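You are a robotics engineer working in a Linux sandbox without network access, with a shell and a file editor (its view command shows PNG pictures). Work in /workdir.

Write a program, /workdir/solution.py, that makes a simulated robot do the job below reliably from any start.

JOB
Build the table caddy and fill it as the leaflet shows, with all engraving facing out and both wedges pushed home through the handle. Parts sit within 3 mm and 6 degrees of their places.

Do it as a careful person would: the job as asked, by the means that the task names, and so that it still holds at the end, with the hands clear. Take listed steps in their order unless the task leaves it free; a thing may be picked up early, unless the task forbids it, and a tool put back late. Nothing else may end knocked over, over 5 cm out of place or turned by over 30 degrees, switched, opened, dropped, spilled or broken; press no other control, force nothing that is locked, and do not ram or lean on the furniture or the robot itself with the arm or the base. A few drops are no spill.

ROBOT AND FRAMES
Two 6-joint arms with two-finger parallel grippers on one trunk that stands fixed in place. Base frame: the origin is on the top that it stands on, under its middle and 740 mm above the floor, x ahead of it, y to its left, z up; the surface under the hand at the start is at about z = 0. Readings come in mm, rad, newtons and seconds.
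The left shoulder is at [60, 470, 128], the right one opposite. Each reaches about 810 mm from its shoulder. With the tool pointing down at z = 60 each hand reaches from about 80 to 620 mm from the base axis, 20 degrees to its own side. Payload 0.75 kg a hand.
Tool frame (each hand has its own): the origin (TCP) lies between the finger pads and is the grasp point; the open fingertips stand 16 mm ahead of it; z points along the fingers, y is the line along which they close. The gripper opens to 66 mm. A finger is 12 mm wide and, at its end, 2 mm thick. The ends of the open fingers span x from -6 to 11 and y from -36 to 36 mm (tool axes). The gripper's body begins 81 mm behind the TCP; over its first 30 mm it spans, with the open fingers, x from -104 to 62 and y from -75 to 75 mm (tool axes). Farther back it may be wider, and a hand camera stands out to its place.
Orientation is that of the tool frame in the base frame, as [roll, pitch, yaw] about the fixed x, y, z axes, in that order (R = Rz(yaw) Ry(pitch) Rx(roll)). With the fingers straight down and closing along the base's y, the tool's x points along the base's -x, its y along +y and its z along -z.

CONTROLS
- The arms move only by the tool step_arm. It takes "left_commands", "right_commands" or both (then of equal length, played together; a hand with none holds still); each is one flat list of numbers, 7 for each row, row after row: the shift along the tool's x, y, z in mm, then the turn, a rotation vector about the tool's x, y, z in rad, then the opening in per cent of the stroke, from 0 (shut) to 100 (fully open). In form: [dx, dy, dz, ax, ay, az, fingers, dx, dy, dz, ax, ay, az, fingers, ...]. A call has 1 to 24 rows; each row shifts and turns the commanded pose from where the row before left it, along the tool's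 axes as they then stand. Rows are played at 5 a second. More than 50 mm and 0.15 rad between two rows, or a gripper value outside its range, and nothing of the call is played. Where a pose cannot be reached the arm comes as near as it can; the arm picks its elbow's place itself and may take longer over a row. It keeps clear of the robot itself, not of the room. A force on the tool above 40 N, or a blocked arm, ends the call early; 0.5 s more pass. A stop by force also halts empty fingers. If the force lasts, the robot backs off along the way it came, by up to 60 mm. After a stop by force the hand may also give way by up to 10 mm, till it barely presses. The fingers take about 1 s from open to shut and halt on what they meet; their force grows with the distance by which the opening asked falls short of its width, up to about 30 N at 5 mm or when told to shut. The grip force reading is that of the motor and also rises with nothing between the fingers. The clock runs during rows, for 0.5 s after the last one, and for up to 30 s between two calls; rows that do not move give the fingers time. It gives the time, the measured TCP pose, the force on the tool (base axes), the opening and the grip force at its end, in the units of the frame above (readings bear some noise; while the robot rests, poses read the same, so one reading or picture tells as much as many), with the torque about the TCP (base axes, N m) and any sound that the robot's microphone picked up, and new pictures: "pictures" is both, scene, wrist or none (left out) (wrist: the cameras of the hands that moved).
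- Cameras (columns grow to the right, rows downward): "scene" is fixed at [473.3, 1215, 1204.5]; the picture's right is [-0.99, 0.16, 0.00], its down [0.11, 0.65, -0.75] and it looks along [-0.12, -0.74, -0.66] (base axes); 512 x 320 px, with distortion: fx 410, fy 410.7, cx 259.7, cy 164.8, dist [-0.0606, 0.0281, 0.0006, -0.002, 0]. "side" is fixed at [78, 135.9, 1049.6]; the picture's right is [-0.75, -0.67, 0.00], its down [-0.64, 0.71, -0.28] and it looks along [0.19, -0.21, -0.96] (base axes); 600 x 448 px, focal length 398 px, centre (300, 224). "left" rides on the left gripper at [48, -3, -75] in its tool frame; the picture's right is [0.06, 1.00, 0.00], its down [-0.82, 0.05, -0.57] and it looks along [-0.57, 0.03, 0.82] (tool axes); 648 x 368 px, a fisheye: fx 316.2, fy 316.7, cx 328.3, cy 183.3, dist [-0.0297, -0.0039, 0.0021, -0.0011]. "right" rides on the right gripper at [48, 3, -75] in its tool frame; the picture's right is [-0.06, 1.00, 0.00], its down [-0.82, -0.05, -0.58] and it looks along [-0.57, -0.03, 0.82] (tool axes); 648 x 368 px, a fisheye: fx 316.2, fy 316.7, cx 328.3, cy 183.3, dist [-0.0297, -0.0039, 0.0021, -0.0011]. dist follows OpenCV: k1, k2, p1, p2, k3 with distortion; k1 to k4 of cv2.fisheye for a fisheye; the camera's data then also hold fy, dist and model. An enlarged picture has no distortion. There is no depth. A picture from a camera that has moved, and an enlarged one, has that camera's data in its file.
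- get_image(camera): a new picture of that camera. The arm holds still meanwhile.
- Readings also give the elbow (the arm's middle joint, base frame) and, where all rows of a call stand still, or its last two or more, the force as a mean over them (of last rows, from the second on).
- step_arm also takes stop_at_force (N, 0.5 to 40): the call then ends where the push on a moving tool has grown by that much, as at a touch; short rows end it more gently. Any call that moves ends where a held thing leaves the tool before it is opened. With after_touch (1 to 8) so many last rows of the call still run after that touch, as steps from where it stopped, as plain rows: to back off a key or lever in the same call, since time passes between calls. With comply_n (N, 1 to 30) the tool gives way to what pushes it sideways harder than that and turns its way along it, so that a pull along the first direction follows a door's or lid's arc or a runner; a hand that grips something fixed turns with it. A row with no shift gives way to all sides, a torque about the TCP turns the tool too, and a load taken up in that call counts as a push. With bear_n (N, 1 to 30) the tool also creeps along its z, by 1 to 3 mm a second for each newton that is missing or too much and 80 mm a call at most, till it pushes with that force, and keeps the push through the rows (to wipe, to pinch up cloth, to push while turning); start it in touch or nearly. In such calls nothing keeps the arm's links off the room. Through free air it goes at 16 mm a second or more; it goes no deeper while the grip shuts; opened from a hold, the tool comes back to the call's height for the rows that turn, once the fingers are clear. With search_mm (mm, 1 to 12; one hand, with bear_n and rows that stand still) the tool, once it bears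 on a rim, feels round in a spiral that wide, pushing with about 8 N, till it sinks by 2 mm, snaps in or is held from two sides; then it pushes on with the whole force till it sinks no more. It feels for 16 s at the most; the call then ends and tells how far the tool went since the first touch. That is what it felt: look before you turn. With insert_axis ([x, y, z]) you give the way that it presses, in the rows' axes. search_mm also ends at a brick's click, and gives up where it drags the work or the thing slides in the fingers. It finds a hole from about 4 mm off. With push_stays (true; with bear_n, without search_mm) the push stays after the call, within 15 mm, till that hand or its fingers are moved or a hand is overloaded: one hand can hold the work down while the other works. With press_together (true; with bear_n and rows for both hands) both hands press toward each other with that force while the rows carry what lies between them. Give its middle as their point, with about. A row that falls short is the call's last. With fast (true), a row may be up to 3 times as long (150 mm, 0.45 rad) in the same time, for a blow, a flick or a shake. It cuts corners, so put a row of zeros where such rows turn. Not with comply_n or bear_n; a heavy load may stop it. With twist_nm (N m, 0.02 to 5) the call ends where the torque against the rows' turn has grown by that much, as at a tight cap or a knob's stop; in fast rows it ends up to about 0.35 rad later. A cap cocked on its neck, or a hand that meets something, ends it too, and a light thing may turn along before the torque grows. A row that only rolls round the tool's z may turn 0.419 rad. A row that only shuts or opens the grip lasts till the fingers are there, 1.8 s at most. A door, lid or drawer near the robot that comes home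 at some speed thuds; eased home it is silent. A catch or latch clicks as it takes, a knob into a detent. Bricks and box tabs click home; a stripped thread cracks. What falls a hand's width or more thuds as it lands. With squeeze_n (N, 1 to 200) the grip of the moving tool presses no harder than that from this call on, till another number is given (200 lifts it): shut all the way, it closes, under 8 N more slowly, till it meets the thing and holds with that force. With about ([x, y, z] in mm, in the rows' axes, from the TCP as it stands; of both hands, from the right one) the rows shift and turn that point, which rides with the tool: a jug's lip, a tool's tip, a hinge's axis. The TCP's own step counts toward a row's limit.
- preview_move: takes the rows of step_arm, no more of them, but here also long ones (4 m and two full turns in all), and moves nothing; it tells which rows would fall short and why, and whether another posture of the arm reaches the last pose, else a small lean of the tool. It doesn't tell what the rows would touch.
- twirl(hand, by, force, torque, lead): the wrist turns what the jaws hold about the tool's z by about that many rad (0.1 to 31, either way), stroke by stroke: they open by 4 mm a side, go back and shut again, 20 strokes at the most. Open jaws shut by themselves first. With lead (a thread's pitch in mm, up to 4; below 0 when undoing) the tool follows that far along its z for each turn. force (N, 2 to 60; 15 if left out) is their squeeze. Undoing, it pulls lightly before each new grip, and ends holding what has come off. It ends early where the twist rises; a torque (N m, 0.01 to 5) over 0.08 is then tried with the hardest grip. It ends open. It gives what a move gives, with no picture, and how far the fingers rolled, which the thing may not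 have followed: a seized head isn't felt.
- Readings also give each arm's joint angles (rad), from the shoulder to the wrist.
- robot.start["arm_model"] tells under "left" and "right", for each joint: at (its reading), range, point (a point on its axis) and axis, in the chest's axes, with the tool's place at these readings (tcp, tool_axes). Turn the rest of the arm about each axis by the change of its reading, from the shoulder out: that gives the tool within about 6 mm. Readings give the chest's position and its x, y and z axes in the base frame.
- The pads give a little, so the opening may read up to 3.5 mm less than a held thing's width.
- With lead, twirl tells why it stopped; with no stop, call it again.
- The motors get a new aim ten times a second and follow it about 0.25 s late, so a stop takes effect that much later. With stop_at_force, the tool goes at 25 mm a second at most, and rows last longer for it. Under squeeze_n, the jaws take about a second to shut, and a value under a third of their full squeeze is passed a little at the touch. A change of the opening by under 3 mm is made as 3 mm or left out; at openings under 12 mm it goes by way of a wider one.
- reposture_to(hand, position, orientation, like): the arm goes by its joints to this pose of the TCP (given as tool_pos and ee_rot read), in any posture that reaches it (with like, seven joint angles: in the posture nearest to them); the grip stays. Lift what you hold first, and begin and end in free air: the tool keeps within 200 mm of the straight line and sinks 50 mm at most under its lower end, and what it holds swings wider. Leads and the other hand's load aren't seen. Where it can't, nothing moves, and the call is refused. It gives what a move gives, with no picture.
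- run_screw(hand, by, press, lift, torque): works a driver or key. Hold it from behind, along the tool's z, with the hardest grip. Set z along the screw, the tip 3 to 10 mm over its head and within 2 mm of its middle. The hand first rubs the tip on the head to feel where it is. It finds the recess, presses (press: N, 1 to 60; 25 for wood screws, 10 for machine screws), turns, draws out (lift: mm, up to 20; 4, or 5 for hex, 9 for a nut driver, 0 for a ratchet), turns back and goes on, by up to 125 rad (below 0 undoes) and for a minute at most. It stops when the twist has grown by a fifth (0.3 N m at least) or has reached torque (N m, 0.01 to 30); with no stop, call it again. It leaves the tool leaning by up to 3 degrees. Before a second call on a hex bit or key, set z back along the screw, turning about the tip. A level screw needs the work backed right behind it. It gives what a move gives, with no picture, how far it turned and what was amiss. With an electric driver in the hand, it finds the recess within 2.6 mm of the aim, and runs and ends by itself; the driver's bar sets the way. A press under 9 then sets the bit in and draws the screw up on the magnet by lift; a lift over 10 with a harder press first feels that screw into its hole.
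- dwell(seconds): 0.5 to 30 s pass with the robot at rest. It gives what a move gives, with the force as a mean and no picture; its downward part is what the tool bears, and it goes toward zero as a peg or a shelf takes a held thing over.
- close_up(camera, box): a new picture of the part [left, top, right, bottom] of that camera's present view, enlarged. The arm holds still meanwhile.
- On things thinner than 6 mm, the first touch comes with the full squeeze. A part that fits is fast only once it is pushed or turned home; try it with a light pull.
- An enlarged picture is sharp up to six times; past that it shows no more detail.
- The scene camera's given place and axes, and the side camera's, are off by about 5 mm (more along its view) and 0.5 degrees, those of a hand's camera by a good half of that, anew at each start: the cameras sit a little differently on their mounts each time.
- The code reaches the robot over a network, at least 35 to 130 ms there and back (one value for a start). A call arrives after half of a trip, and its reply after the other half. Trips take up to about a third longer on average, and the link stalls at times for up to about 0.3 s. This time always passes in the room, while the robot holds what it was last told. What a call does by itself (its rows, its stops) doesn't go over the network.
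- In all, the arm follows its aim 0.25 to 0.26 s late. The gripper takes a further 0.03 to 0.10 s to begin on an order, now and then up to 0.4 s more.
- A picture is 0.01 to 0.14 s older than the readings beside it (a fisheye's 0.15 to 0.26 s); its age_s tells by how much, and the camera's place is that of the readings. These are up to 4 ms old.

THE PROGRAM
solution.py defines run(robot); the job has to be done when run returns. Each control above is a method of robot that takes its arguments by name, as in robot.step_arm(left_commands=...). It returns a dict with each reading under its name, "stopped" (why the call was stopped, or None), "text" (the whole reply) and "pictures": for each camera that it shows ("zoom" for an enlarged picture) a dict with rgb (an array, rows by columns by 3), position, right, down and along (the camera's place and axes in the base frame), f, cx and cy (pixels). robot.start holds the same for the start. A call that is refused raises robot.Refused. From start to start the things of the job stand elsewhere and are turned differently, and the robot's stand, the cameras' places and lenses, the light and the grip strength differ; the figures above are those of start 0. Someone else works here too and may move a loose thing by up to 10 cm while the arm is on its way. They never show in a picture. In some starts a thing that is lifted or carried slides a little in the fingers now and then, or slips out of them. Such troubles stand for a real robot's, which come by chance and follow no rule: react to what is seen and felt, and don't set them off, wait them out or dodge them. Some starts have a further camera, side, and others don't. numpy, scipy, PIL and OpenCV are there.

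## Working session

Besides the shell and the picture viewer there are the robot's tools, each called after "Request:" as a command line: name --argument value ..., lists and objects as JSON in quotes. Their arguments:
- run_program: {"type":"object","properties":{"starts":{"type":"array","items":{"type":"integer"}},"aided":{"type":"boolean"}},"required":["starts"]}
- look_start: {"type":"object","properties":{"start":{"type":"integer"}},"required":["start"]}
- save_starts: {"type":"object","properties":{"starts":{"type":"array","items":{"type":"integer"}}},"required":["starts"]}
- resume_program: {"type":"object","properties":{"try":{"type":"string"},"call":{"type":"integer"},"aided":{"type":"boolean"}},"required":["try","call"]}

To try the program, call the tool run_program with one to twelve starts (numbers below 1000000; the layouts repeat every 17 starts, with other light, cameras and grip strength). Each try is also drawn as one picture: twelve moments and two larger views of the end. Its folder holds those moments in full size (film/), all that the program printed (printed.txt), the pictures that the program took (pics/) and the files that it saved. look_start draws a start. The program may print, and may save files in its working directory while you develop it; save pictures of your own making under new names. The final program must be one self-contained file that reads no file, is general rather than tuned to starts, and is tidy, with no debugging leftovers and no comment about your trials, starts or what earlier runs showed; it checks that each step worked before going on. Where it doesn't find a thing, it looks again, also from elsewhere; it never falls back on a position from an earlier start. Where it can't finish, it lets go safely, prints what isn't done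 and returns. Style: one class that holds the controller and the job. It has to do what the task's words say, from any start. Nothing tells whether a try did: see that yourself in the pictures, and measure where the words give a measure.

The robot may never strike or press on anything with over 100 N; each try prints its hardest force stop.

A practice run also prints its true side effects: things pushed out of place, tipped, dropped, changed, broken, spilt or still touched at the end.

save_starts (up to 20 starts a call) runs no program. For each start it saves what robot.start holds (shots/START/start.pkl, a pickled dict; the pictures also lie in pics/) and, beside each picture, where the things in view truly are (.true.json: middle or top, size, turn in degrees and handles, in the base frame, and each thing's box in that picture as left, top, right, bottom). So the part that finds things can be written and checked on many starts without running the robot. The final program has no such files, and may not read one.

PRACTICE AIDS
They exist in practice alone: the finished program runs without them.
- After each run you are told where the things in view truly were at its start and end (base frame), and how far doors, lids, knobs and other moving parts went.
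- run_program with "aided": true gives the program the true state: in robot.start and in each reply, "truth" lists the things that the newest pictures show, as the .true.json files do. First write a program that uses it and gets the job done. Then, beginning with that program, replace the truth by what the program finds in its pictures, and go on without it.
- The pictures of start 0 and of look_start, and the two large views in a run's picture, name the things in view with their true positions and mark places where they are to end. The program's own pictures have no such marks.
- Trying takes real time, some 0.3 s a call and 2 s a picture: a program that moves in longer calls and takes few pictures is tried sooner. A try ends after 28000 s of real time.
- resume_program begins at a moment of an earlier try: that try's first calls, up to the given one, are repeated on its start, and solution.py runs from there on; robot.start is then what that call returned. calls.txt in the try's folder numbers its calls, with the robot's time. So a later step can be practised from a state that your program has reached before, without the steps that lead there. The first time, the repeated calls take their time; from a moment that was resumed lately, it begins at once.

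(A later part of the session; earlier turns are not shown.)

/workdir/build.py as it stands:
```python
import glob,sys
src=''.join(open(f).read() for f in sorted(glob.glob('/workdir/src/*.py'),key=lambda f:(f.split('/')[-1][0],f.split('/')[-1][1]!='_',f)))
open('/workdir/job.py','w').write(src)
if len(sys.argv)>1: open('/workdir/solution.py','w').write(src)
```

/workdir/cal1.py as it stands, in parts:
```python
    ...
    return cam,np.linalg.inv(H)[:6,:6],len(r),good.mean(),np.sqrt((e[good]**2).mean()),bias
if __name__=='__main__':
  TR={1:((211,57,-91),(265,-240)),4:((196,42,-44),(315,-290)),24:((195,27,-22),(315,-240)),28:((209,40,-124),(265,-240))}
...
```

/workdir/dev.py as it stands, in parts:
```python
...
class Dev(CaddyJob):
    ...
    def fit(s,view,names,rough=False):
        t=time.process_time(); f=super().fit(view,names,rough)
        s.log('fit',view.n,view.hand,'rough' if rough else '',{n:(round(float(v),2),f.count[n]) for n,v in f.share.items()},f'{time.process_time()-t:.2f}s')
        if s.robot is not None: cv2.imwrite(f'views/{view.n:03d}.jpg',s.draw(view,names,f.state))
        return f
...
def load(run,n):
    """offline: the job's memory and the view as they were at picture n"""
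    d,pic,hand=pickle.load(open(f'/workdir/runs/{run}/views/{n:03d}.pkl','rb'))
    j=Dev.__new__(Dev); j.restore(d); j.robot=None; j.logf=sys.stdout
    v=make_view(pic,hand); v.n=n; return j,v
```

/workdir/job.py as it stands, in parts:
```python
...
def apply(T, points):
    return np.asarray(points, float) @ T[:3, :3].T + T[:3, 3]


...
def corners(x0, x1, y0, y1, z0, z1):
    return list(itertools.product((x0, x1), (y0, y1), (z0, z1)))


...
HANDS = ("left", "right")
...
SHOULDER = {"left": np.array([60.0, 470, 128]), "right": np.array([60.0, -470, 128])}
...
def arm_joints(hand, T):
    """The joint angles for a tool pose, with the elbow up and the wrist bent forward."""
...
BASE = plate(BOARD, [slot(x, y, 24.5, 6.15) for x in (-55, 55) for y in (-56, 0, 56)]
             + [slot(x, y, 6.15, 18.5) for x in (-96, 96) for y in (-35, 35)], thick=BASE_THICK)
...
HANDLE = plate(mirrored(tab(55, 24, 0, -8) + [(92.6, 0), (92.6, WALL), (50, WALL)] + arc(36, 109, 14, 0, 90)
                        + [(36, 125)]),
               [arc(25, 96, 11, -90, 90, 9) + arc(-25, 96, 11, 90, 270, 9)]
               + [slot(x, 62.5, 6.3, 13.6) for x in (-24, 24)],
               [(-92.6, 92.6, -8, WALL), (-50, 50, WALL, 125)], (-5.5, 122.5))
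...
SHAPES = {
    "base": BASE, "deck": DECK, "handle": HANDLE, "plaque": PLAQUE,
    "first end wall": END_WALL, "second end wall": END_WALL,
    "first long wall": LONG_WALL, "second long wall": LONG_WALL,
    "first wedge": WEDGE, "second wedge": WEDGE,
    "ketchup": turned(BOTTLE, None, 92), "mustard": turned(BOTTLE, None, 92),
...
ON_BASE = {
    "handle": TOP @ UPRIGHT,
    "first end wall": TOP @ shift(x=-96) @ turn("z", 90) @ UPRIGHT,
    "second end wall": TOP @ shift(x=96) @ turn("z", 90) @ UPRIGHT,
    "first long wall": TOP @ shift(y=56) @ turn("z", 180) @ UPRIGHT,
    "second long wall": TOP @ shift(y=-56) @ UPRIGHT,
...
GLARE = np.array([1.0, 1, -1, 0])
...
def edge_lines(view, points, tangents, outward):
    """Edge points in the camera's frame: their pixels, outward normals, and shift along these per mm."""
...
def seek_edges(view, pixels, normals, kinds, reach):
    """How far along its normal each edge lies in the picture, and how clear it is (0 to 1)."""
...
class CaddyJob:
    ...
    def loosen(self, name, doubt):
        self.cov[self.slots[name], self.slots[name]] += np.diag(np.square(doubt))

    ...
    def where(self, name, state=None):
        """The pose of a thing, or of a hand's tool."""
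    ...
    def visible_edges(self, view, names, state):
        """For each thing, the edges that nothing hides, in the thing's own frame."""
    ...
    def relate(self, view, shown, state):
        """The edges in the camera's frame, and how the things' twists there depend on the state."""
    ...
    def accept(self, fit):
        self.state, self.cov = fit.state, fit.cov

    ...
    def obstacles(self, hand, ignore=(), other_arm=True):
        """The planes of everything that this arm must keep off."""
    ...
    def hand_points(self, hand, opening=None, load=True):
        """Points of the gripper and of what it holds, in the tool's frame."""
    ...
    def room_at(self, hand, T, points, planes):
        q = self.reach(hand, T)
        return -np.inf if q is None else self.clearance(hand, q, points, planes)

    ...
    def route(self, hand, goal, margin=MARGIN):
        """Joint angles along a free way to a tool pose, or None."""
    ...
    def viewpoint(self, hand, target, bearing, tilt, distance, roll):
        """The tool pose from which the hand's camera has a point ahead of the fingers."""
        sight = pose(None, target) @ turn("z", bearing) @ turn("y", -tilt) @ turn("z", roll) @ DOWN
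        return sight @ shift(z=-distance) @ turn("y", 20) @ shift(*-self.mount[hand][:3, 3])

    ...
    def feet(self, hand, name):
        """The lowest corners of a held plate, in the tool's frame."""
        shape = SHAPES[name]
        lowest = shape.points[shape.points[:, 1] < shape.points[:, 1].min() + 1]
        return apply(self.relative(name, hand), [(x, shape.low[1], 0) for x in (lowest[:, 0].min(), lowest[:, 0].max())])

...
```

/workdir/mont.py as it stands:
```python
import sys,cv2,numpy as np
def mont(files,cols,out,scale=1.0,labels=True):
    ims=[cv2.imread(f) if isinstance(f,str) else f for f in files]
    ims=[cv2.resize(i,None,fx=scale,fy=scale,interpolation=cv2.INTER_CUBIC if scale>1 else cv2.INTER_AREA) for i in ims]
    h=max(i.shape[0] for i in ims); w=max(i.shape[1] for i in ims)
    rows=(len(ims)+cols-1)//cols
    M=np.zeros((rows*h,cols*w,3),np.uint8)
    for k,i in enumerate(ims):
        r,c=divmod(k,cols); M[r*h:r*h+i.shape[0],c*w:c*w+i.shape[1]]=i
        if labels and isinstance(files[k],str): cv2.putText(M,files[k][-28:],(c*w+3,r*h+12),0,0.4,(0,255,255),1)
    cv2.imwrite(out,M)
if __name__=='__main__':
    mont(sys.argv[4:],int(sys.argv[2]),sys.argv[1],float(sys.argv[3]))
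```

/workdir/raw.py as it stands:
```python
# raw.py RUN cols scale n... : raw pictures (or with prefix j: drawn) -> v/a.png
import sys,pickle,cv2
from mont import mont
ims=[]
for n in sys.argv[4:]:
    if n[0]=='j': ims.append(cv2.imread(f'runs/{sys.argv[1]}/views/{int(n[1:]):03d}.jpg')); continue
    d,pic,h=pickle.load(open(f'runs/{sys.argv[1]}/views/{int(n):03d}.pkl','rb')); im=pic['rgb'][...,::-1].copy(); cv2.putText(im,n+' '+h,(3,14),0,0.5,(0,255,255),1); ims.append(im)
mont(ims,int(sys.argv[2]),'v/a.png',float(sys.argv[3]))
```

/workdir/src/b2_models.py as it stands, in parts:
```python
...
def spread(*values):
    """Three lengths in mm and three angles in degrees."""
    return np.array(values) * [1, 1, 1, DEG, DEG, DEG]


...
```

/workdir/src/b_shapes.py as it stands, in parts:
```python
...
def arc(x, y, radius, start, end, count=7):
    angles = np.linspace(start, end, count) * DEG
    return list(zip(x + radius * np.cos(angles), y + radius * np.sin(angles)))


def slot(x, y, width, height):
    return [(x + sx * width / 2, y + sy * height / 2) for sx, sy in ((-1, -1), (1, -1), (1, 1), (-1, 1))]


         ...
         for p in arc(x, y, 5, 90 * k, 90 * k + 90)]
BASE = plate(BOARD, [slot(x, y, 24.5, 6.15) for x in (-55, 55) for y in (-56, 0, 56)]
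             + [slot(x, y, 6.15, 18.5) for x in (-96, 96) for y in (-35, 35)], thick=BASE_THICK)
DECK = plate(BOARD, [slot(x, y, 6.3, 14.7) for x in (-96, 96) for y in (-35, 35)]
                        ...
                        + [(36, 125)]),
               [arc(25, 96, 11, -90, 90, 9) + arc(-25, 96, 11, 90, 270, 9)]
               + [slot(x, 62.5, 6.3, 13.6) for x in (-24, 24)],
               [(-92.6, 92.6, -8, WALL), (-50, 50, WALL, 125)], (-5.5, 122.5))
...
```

```bash
cd /workdir; grep -v "miss\|fit " runs/017_start14/log.txt | cut -c1-420 | sed 's/ in parent.*//'
```

```text
[143] watch True [ 151.85 -111.85  181.68  179.32   29.2  -129.43]
[143] handle vs place [-0.01 11.71  0.56 -0.11  0.27  0.3 ]
[143] watch False [ 150.85 -112.01  182.37  179.2    29.42 -129.5 ]
[143] handle vs place [ 0.1  11.77  0.4  -0.06  0.32  0.38]
[149] watch True [ 250.8  -135.88  179.57 -179.8    27.31  -83.87]
[149] handle vs place [ 0.25 10.82  0.65 -0.18  0.33  0.36]
[149] OFFSET (0, 0)
[152]    run left err [1.87 0.24 3.22] [-0.23 -0.1   0.09] q [ 0.21 -0.16 -0.35  0.01  0.26  0.12] F [2.3, -2.5, 9.5]
[154]    run left err [1.5  0.04 3.07] [-0.23 -0.22  0.15] q [ 0.11 -0.17 -0.3   0.13  0.18 -0.04] F [2.5, -4.3, 12.4]
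[156]    run left err [1.31 0.23 2.83] [-0.46 -0.23  0.03] q [ 0.13 -0.4   0.12  0.05 -0.24  0.09] F [1.7, 1.6, 10.1]
[156] handle vs place [-1.79 13.85 -0.82  0.47  0.03 -0.21]
[158] handle vs place [-2.03 13.8  -2.25  0.87  0.03 -0.32]
[165] STOP stopped in row 2 (left hand): it sank and bears again, or is held from two sides; the commanded pose is now the measured one time: 165.4
left_tool_pos: [228.6, 3.0, 133.4]
left_ee_rot: [-3.068, 0.059, 3.133]
left_wrist_force: [0.3, -0.7, 2.4]
left_mean force: [1.92, 0.44, 9.92]
left_torque: [0.12, 0.07, -0.03]
left_opening: 4.4
left_gripper_force: 32.7
left_joint angles: [1.237, 0.44, 0.0, 1.271, -0.031, 1.342, 1.23]
left
[165] stopped in row 2 (left hand): it sank and bears again, or is held from two sides; the commanded pose is now the measured one time: 165.4
  [4.189, -1.745]
the left tool went since the first touch: [-3.9, 5.4, -8.6]
chest position: [-0.0, 0.1, 127.8]
chest axes: [[1.0, 0.0, 0.0], [0.0, 1.0, 0.0], [0.0, 0.0, 1.0]]
stopped in row 2 (left hand): it sank and bears again, or is held from two sides; the commanded pose is now the measured one
[165] handle vs place [-0.51  5.5  -2.83  2.46 -0.01 -0.87]
[165] base [ 232.64    6.56    5.92    0.1     0.11 -177.64] aim-read [ 7.52 -6.56  3.44 -2.71  2.33  0.34]
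[167] aim-read after lift [-0.69 -2.08 -6.56  0.92 -0.17  0.01]
[167] handle vs place [ 0.65 13.15  0.99  1.11 -0.01  0.1 ]
[167] OFFSET (0, 2.5)
[170]    run left err [-6.41 -2.46  1.24] [-0.49  0.84  0.11] q [-0.42 -0.12 -0.04 -0.95 -0.01 -0.45] F [0.7, -0.6, 2.5]
[172]    run left err [-0.63  0.41 -0.22] [ 0.17  0.05 -0.48] q [-0.05  0.01  0.03  0.    0.14  0.43] F [0.6, -0.9, 1.4]
[174]    run left err [ 0.67  0.3  -0.43] [-0.04  0.15  0.14] q [ 0.15  0.01  0.07 -0.16 -0.07  0.02] F [1.1, -1.4, 1.6]
[174] handle vs place [-0.47 10.57  2.68  0.04  0.14  0.15]
[176] handle vs place [0.38 6.55 2.06 0.15 0.22 0.14]
[193] None time: 193.1
  -0.129, 0.0, 1.967, 0.445, 0.979, -1.004]
right_elbow: [73.0, -454.0, 432.9]
left joints allow a turn about the tool's z of: [4.189, -1.745]
the left tool went since the first touch: [-0.3, 5.1, -0.2]
chest position: [-0.0, 0.1, 127.8]
chest axes: [[1.0, 0.0, 0.0], [0.0, 1.0, 0.0], [0.0, 0.0, 1.0]]
[193] handle vs place [ 0.5  -0.76  3.05  1.6   0.46  0.26]
[193] base [ 233.08    6.5     6.02    0.09    0.11 -177.79] aim-read [ 2.84 -3.34 -1.81 -1.73  0.98  0.84]
[195] aim-read after lift [ -8.36  -3.71 -10.09   1.85  -0.83  -0.61]
[195] handle vs place [ 9.82  8.87 10.87 -0.3  -0.15  1.01]
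[195] OFFSET (0, -2.5)
[197]    run left err [-5.75  1.54 -3.13] [ 1.47  0.28 -0.64] q [-0.66  0.45 -0.14  0.21  1.17 -0.  ] F [3.3, -2.5, 12.8]
[200]    run left err [ -3.53   1.29 -11.38] [ 1.57  0.73 -0.21] q [-0.27  1.04  0.46 -0.17  0.23 -0.04] F [2.2, -3.9, 6.1]
[202]    run left err [ -0.88  -0.77 -11.01] [0.67 0.48 0.1 ] q [-0.03  0.94  0.56 -0.23 -0.7  -0.14] F [3.8, -6.7, 1.9]
[202] handle vs place [ 1.99 -0.05 -1.74 -0.69  0.1   0.45]
[204] handle vs place [ 2.69  0.71 -1.61 -0.7   0.23  0.56]
[221] None time: 221.3
 , 0.0, 1.967, 0.445, 0.977, -1.004]
right_elbow: [73.0, -454.0, 432.9]
left joints allow a turn about the tool's z of: [4.363, -1.745]
the left tool went since the first touch: [-0.4, 5.0, -0.3]
chest position: [-0.0, 0.1, 127.8]
chest axes: [[1.0, 0.0, 0.0001], [0.0, 1.0, 0.0], [-0.0001, 0.0, 1.0]]
[221] handle vs place [ 0.02 -0.83 -0.43  1.62  0.65 -0.11]
[221] base [ 232.03    5.41    6.02    0.11    0.12 -177.  ] aim-read [ -8.37  -6.51 -19.88   0.78  -0.21   0.58]
[223] aim-read after lift [-10.71  -2.5  -13.23   1.49  -0.55  -0.78]
[223] handle vs place [ 5.59  5.35  2.79  0.08 -0.26  0.41]
[223] OFFSET (2.5, 0)
[226]    run left err [-6.12 -2.53  9.12] [-1.96 -0.35 -0.24] q [-0.66 -1.57  0.83 -0.26 -1.21 -0.45] F [0.0, 0.0, 0.6]
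[228]    run left err [-0.35 -0.01 -0.18] [ 0.   -0.02  0.01] q [-0.05 -0.02  0.07  0.02 -0.05 -0.06] F [0.0, 0.6, 1.3]
[228] handle vs place [-2.2  10.82 -0.14 -0.    0.01 -0.02]
[229] handle vs place [-2.75 10.35 -1.85  0.17  0.   -0.13]
[246] None time: 246.0
 , 0.0, 1.967, 0.445, 0.977, -1.005]
right_elbow: [73.0, -454.0, 432.9]
left joints allow a turn about the tool's z of: [4.189, -1.745]
the left tool went since the first touch: [3.5, -1.8, -2.4]
chest position: [-0.0, 0.1, 127.8]
chest axes: [[1.0, 0.0, 0.0001], [0.0, 1.0, 0.0], [-0.0001, 0.0, 1.0]]
[246] handle vs place [-7.03  7.13 -3.03  0.46  0.94 -0.56]
[246] base [ 226.55    6.88    5.99    0.12    0.13 -176.88] aim-read [-8.67  3.8  -2.92 -0.31  0.06 -0.74]
[248] aim-read after lift [ -2.86  -4.75 -11.85   1.38  -0.63   0.13]
[248] handle vs place [-3.54 15.19  3.28 -1.15  0.84  0.3 ]
[248] OFFSET (-2, 2)
[250]    run left err [ 9.76  2.81 -2.26] [0.04 0.22 0.95] q [ 1.28  0.26  0.   -0.2  -0.17  0.34] F [1.0, -1.2, 1.8]
[252]    run left err [-0.04  0.17  0.58] [ 0.16 -0.08 -0.08] q [-0.05  0.04 -0.18  0.13  0.26  0.03] F [0.8, -1.4, 1.6]
[255]    run left err [ 0.   -0.66  0.31] [ 0.05 -0.15  0.14] q [-0.09  0.13 -0.27  0.17  0.15 -0.25] F [0.5, -0.7, 1.8]
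[255] handle vs place [ 1.54 11.33  1.53 -0.04  0.14 -0.16]
[256] handle vs place [ 1.78  7.27  1.7  -0.04  0.16 -0.17]
[274] None time: 273.5
 , -0.129, 0.0, 1.967, 0.445, 0.977, -1.005]
right_elbow: [73.0, -454.0, 432.9]
left joints allow a turn about the tool's z of: [4.363, -1.745]
the left tool went since the first touch: [-0.9, 5.3, 0.0]
chest position: [-0.0, 0.1, 127.8]
chest axes: [[1.0, 0.0, 0.0], [0.0, 1.0, 0.0], [0.0, 0.0, 1.0]]
[274] handle vs place [ 1.87  7.44  3.52  1.1   1.44 -0.09]
[274] base [ 226.69    8.06    6.01    0.1     0.15 -176.86] aim-read [-3.02 -6.3  -5.1  -0.11  0.44  1.61]
[275] aim-read after lift [-15.25  -0.22 -10.04   1.6   -1.09  -1.5 ]
[275] handle vs place [17.14 16.8   7.85 -0.72  0.2   0.69]
[275] OFFSET (0, 0)
[278]    run left err [-10.72  -3.03  -1.04] [ 0.52  0.52 -1.76] q [-1.17  0.38 -0.43 -0.36  0.68  0.66] F [-0.5, 3.4, 0.1]
[280]    run left err [ 0.49 -0.37  1.86] [-0.14 -0.19 -0.01] q [-0.02 -0.07 -0.23  0.14  0.11 -0.01] F [0.5, -0.5, 1.1]
[282]    run left err [-0.21  0.1   1.12] [-0.03  0.09  0.11] q [ 0.02 -0.06 -0.13 -0.1   0.18 -0.07] F [0.8, -0.7, 1.7]
[282] handle vs place [ 0.37 12.11  0.04  0.03  0.11  0.09]
[284] handle vs place [-0.16  8.12 -1.78  0.26  0.11 -0.02]
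[301] None time: 300.8
  -0.129, 0.0, 1.967, 0.445, 0.977, -1.005]
right_elbow: [73.0, -454.0, 432.9]
left joints allow a turn about the tool's z of: [4.363, -1.745]
the left tool went since the first touch: [-1.3, 5.1, -0.3]
chest position: [-0.0, 0.1, 127.8]
chest axes: [[1.0, 0.0, 0.0], [0.0, 1.0, 0.0], [0.0, 0.0, 1.0]]
[301] handle vs place [ 0.44  7.76  0.42  1.23  1.06 -0.19]
[301] base [ 225.8     8.48    6.01    0.11    0.16 -176.95] aim-read [-13.6   -2.28  -2.9   -0.1   -0.26  -0.31]
[302] aim-read after lift [-11.14  -1.73 -10.64   1.56  -0.96  -1.16]
[302] handle vs place [12.19 16.58  5.86 -0.45  0.09  0.53]
```

```bash
cd /workdir; grep "fit " runs/017_start14/log.txt | head -8; python3 raw.py 017_start14 3 0.8 j18 j20 j21 j22 j23 j31; ls runs/017_start14/film
```

```text
[143] fit 18 right  {'handle': (0.58, 272), 'base': (0.88, 312)} 0.05s
[143] fit 19 right  {'handle': (0.59, 269), 'base': (0.87, 311)} 0.06s
[149] fit 20 right  {'handle': (0.28, 199), 'base': (0.92, 348)} 0.05s
[149] fit 20 right  {'base': (0.92, 348)} 0.03s
[165] fit 21 right  {'handle': (0.51, 206), 'base': (0.97, 333)} 0.06s
[165] fit 21 right  {'base': (0.97, 332)} 0.04s
[167] fit 22 right  {'handle': (0.88, 194), 'base': (0.96, 361)} 0.07s
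[193] fit 23 right  {'handle': (0.86, 209), 'base': (0.95, 337)} 0.06s
00_95s.png
01_101s.png
02_113s.png
03_122s.png
04_143s.png
05_152s.png
06_176s.png
07_193s.png
08_221s.png
09_246s.png
10_301s.png
11_303s.png
```

View /workdir/v/a.png

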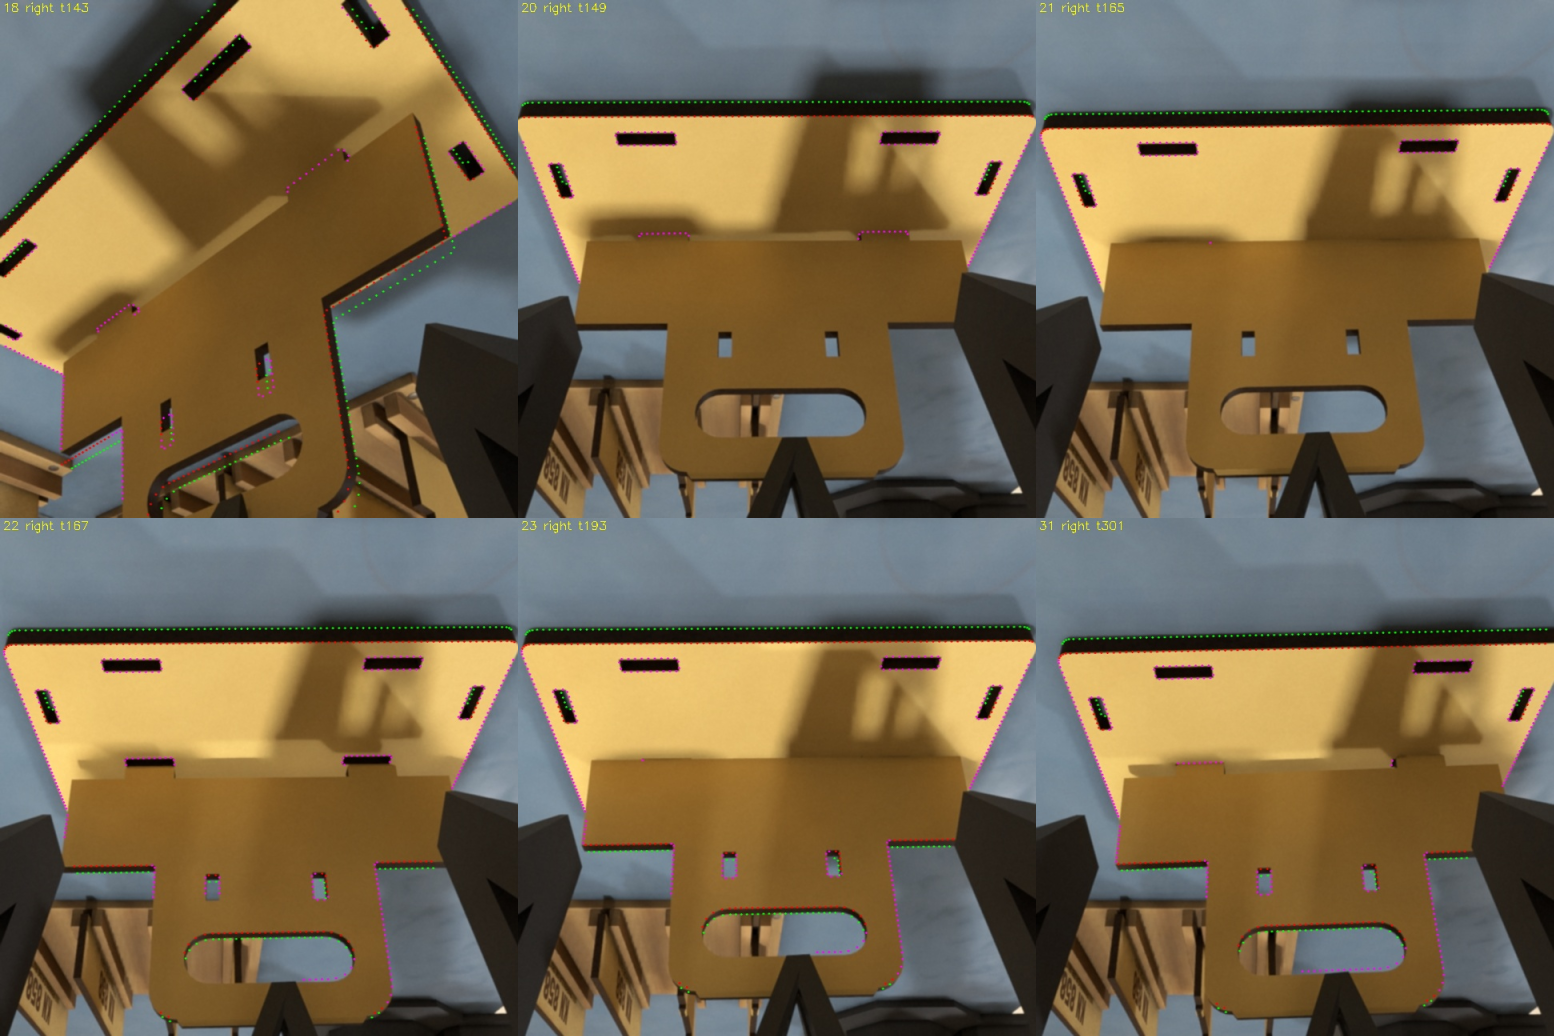

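```bash
cd /workdir
cat > resid.py <<'E'
from dev import *
import collections
def residuals(j,v,names,acc,rough=True):
    j.log=lambda *a:None
    for n in names:
        if n in j.things and j.things[n].parent in HANDS: j.loosen(n,spread(3,4,0,0,0,2))
    f=j.fit(v,names,rough); j.accept(f); f=j.fit(v,names); 
    shown=j.visible_edges(v,names,f.state)
    pts,tan,out,kinds,owner,sl=j.relate(v,shown,f.state)
    px,nr,gr=edge_lines(v,pts,tan,out); off,cl=seek_edges(v,px,nr,kinds,5)
    k=0
    for n,(P,T,N,K) in shown.items():
        s=slice(k,k+len(P)); k+=len(P)
        if f.share[n]<0.7: continue
        g=(gr[s]*out[s]).sum(1)
        for p,nn,kk,o,c,gg in zip(P,N,K,off[s],cl[s],g):
            if c>0.5 and gg>1 and abs(nn[2])<.1: acc[id(SHAPES[n])].append((*p[:2],*nn[:2],kk,(o-0.3*GLARE[kk])/gg,gg))
    return f.share
def report(acc,shape,sym=True):
    A=np.array(acc[id(shape)]); G=collections.defaultdict(list)
    for x,y,nx,ny,k,r,g in A:
        if sym and x<0: x,nx=-x,-nx
        if abs(nx)>.999: key=('x',round(x,1),int(np.sign(nx)),int(y//30))
        elif abs(ny)>.999: key=('y',round(y,1),int(np.sign(ny)),int(x//50))
        else: key=('arc',int(x//25*25),int(y//25*25),0)
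        G[key].append((k,r))
    for key in sorted(G):
        a=np.array(G[key]); print(key,'  '.join(f'k{k}: {np.median(a[a[:,0]==k,1]):+.2f} ({(a[:,0]==k).sum()})' for k in range(3) if (a[:,0]==k).sum()>3))
if __name__=='__main__':
    acc=collections.defaultdict(list)
    for n in (18,20,22,23,24,25,26,27,28,29,30,31):
        j,v=load('017_start14',n); print(n,{k:round(x,2) for k,x in residuals(j,v,['base','handle'],acc).items()})
    report(acc,HANDLE); print(); report(acc,BASE)
E
python3 resid.py
```

```text
18 {'base': np.float64(0.95), 'handle': np.float64(0.96)}
20 {'base': np.float64(0.98), 'handle': np.float64(0.88)}
22 {'base': np.float64(0.96), 'handle': np.float64(0.85)}
23 {'base': np.float64(0.96), 'handle': np.float64(0.85)}
24 {'base': np.float64(0.28), 'handle': np.float64(0.84)}
25 {'base': np.float64(0.96), 'handle': np.float64(0.79)}
26 {'base': np.float64(0.95), 'handle': np.float64(0.84)}
27 {'base': np.float64(0.96), 'handle': np.float64(0.78)}
28 {'base': np.float64(0.97), 'handle': np.float64(0.77)}
29 {'base': np.float64(0.94), 'handle': np.float64(0.8)}
30 {'base': np.float64(0.96), 'handle': np.float64(0.79)}
31 {'base': np.float64(0.94), 'handle': np.float64(0.84)}
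('arc', 25, 75, 0) k0: -0.06 (91)  k1: -0.23 (12)  k2: -0.23 (89)
('arc', 25, 100, 0) k0: +1.01 (47)  k1: -0.14 (70)  k2: +0.90 (28)
('x', np.float64(20.8), 1, 1) k1: +0.08 (45)
('x', np.float64(20.8), 1, 2) k1: -0.02 (65)
('x', np.float64(27.2), -1, 1) k0: -0.05 (24)  k1: -0.01 (24)  k2: -0.03 (24)
('x', np.float64(27.2), -1, 2) k0: -0.02 (19)  k1: -0.03 (47)  k2: -0.03 (19)
('x', np.float64(50.0), 1, 1) k0: -0.13 (4)  k1: +0.10 (90)  k2: -0.17 (4)
('x', np.float64(50.0), 1, 2) k0: -0.07 (12)  k1: -0.03 (188)  k2: -0.08 (12)
('x', np.float64(50.0), 1, 3) k0: +0.05 (7)  k1: -0.14 (77)  k2: +0.05 (7)
('x', np.float64(92.6), 1, 0) k0: +0.05 (12)  k1: +0.37 (31)  k2: +0.07 (12)
('x', np.float64(92.6), 1, 1) k0: +0.10 (8)  k1: +0.19 (77)  k2: +0.10 (8)
('y', np.float64(50.0), 1, 1) k0: +0.12 (298)  k1: +0.10 (23)  k2: -0.02 (306)
('y', np.float64(55.7), 1, 0) k0: -0.64 (34)  k1: -0.68 (11)  k2: -0.83 (34)
('y', np.float64(69.3), -1, 0) k1: +0.20 (40)
('y', np.float64(85.0), 1, 0) k0: +0.05 (240)  k2: -0.11 (234)
('y', np.float64(107.0), -1, 0) k1: -1.55 (108)

('arc', 100, -75, 0) k1: +0.10 (6)
('arc', 100, 50, 0) k0: +0.02 (44)  k1: +0.02 (18)  k2: +0.09 (52)
('x', np.float64(42.8), 1, -1) k1: +0.09 (8)
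('x', np.float64(42.8), 1, 0) k1: +0.12 (11)
('x', np.float64(42.8), 1, 1) k1: +0.10 (44)
('x', np.float64(67.2), -1, -1) k1: +0.01 (8)
('x', np.float64(67.2), -1, 0) k1: -0.05 (9)
('x', np.float64(67.2), -1, 1) k1: -0.00 (42)
('x', np.float64(92.9), 1, -2) k0: +0.14 (4)  k1: +0.27 (6)
('x', np.float64(92.9), 1, -1) k1: +0.14 (4)
('x', np.float64(92.9), 1, 0) k1: +0.33 (42)
('x', np.float64(92.9), 1, 1) k1: +0.25 (104)
('x', np.float64(99.1), -1, -2) k1: +0.28 (7)
('x', np.float64(99.1), -1, -1) k1: +0.17 (4)
('x', np.float64(99.1), -1, 0) k0: +0.16 (40)  k1: +0.17 (4)  k2: +1.30 (40)
('x', np.float64(99.1), -1, 1) k0: +0.13 (40)  k1: +0.14 (64)  k2: +1.27 (40)
('x', np.float64(106.0), 1, -2) k0: +0.00 (9)  k1: +0.07 (34)  k2: +0.03 (11)
('x', np.float64(106.0), 1, -1) k0: -0.02 (12)  k1: +0.04 (204)  k2: +0.06 (12)
('x', np.float64(106.0), 1, 0) k0: +0.04 (12)  k1: +0.06 (251)  k2: +0.04 (9)
('x', np.float64(106.0), 1, 1) k1: +0.05 (196)
('y', np.float64(-66.0), -1, 0) k1: +0.13 (10)
('y', np.float64(-66.0), -1, 1) k1: -0.04 (13)
('y', np.float64(-44.2), 1, 1) 
('y', np.float64(-25.8), -1, 1) k1: +0.20 (4)
('y', np.float64(-3.1), 1, 0) k1: +0.16 (14)
('y', np.float64(-3.1), 1, 1) k1: +0.13 (24)
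('y', np.float64(3.1), -1, 0) k1: +0.36 (27)
('y', np.float64(3.1), -1, 1) k1: +0.39 (51)
('y', np.float64(25.8), 1, 1) k0: -0.08 (11)  k1: -0.01 (33)  k2: +0.53 (10)
('y', np.float64(44.2), -1, 1) k1: +0.12 (40)
('y', np.float64(52.9), 1, 0) k1: +0.16 (63)
('y', np.float64(52.9), 1, 1) k0: +0.15 (11)  k1: +0.16 (121)  k2: +1.18 (11)
('y', np.float64(59.1), -1, 0) k1: +0.32 (66)
('y', np.float64(59.1), -1, 1) k1: +0.32 (129)
('y', np.float64(66.0), 1, 0) k0: +0.04 (439)  k2: +0.24 (439)
('y', np.float64(66.0), 1, 1) k0: +0.04 (401)  k2: +0.20 (403)
```

```bash
cd /workdir; python3 - <<'E'
p='/workdir/src/b_shapes.py'
s=open(p).read()
s=s.replace("[arc(25, 96, 11, -90, 90, 9) + arc(-25, 96, 11, 90, 270, 9)]","[arc(24.3, 96.8, 11.8, -90, 90, 9) + arc(-24.3, 96.8, 11.8, 90, 270, 9)]").replace("slot(x, 62.5, 6.3, 13.6)","slot(x, 62.1, 6.3, 14.1)")
s=s.replace("slot(x, y, 24.5, 6.15)","slot(x, y, 24.4, 5.95)").replace("slot(x, y, 6.15, 18.5)","slot(x, y, 5.95, 18.4)")
open(p,'w').write(s)
E
python3 build.py; cat > t.py <<'E'
from dev import *
j,v=load('017_start14',18)
focus=apply(j.where('base')@ON_BASE['handle'],corners(-93,93,-8,45,-10,10))
h='right'; cloud,planes=j.hand_points(h),j.obstacles(h)
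print('here',j.room_at(h,j.where(h),cloud,planes))
tg=focus.mean(0)
for b in (60,90,105,120,135):
    for t in (35,45,55):
        T=j.viewpoint(h,tg,b,t,280,0); q=arm_joints(h,T); t0=time.time()
        print(b,t,T[:3,3],q,round(float(j.room_at(h,T,cloud,planes)),1),j.route(h,T) is not None,round(time.time()-t0,2))
E
python3 t.py
```

```text
here 25.517292
60 35 [188.79 -79.24 198.65] [ 1.28  0.01  1.68 -0.06  1.2   0.25] -30.5 True 0.04
60 45 [ 174.77 -103.52  179.61] [ 1.33 -0.16  1.98 -0.15  0.91  0.35] 4.8 True 0.03
60 55 [ 162.62 -124.56  155.98] [ 1.39 -0.29  2.24 -0.33  0.63  0.56] 25.9 True 0.11
90 35 [236.52 -90.74 198.65] [ 1.08  0.05  1.63  0.13  1.23 -0.52] -28.6 True 0.14
90 45 [ 236.52 -118.78  179.61] [ 0.99 -0.1   1.91  0.29  0.98 -0.7 ] 19.1 True 0.09
90 55 [ 236.52 -143.08  155.98] [ 0.88 -0.2   2.16  0.56  0.77 -1.02] 34.7 True 0.06
105 35 [260.97 -86.89 198.65] [ 1.    0.13  1.53  0.2   1.31 -0.87] -34.8 True 0.05
105 45 [ 268.23 -113.97  179.61] [ 0.87  0.02  1.77  0.39  1.12 -1.09] 12.5 True 0.63
105 55 [ 274.52 -137.44  155.98] [ 0.74 -0.03  1.98  0.65  0.99 -1.4 ] 30.2 True 0.13
120 35 [283.6  -76.84 198.65] [ 0.95  0.24  1.38  0.24  1.42 -1.17] -39.6 True 0.06
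120 45 [ 297.62 -101.12  179.61] [ 0.81  0.18  1.57  0.44  1.29 -1.38] -0.2 False 0.38
120 55 [ 309.77 -122.16  155.98] [ 0.68  0.17  1.72  0.65  1.22 -1.63] 34.7 True 0.12
135 35 [302.86 -61.27 198.65] [ 0.93  0.38  1.17  0.26  1.55 -1.43] -43.8 True 0.07
135 45 [322.68 -81.1  179.61] [ 0.8   0.36  1.3   0.44  1.49 -1.6 ] -10.4 False 0.36
135 55 [339.86 -98.28 155.98] [ 0.68  0.39  1.39  0.61  1.46 -1.78] 23.8 True 0.21
```

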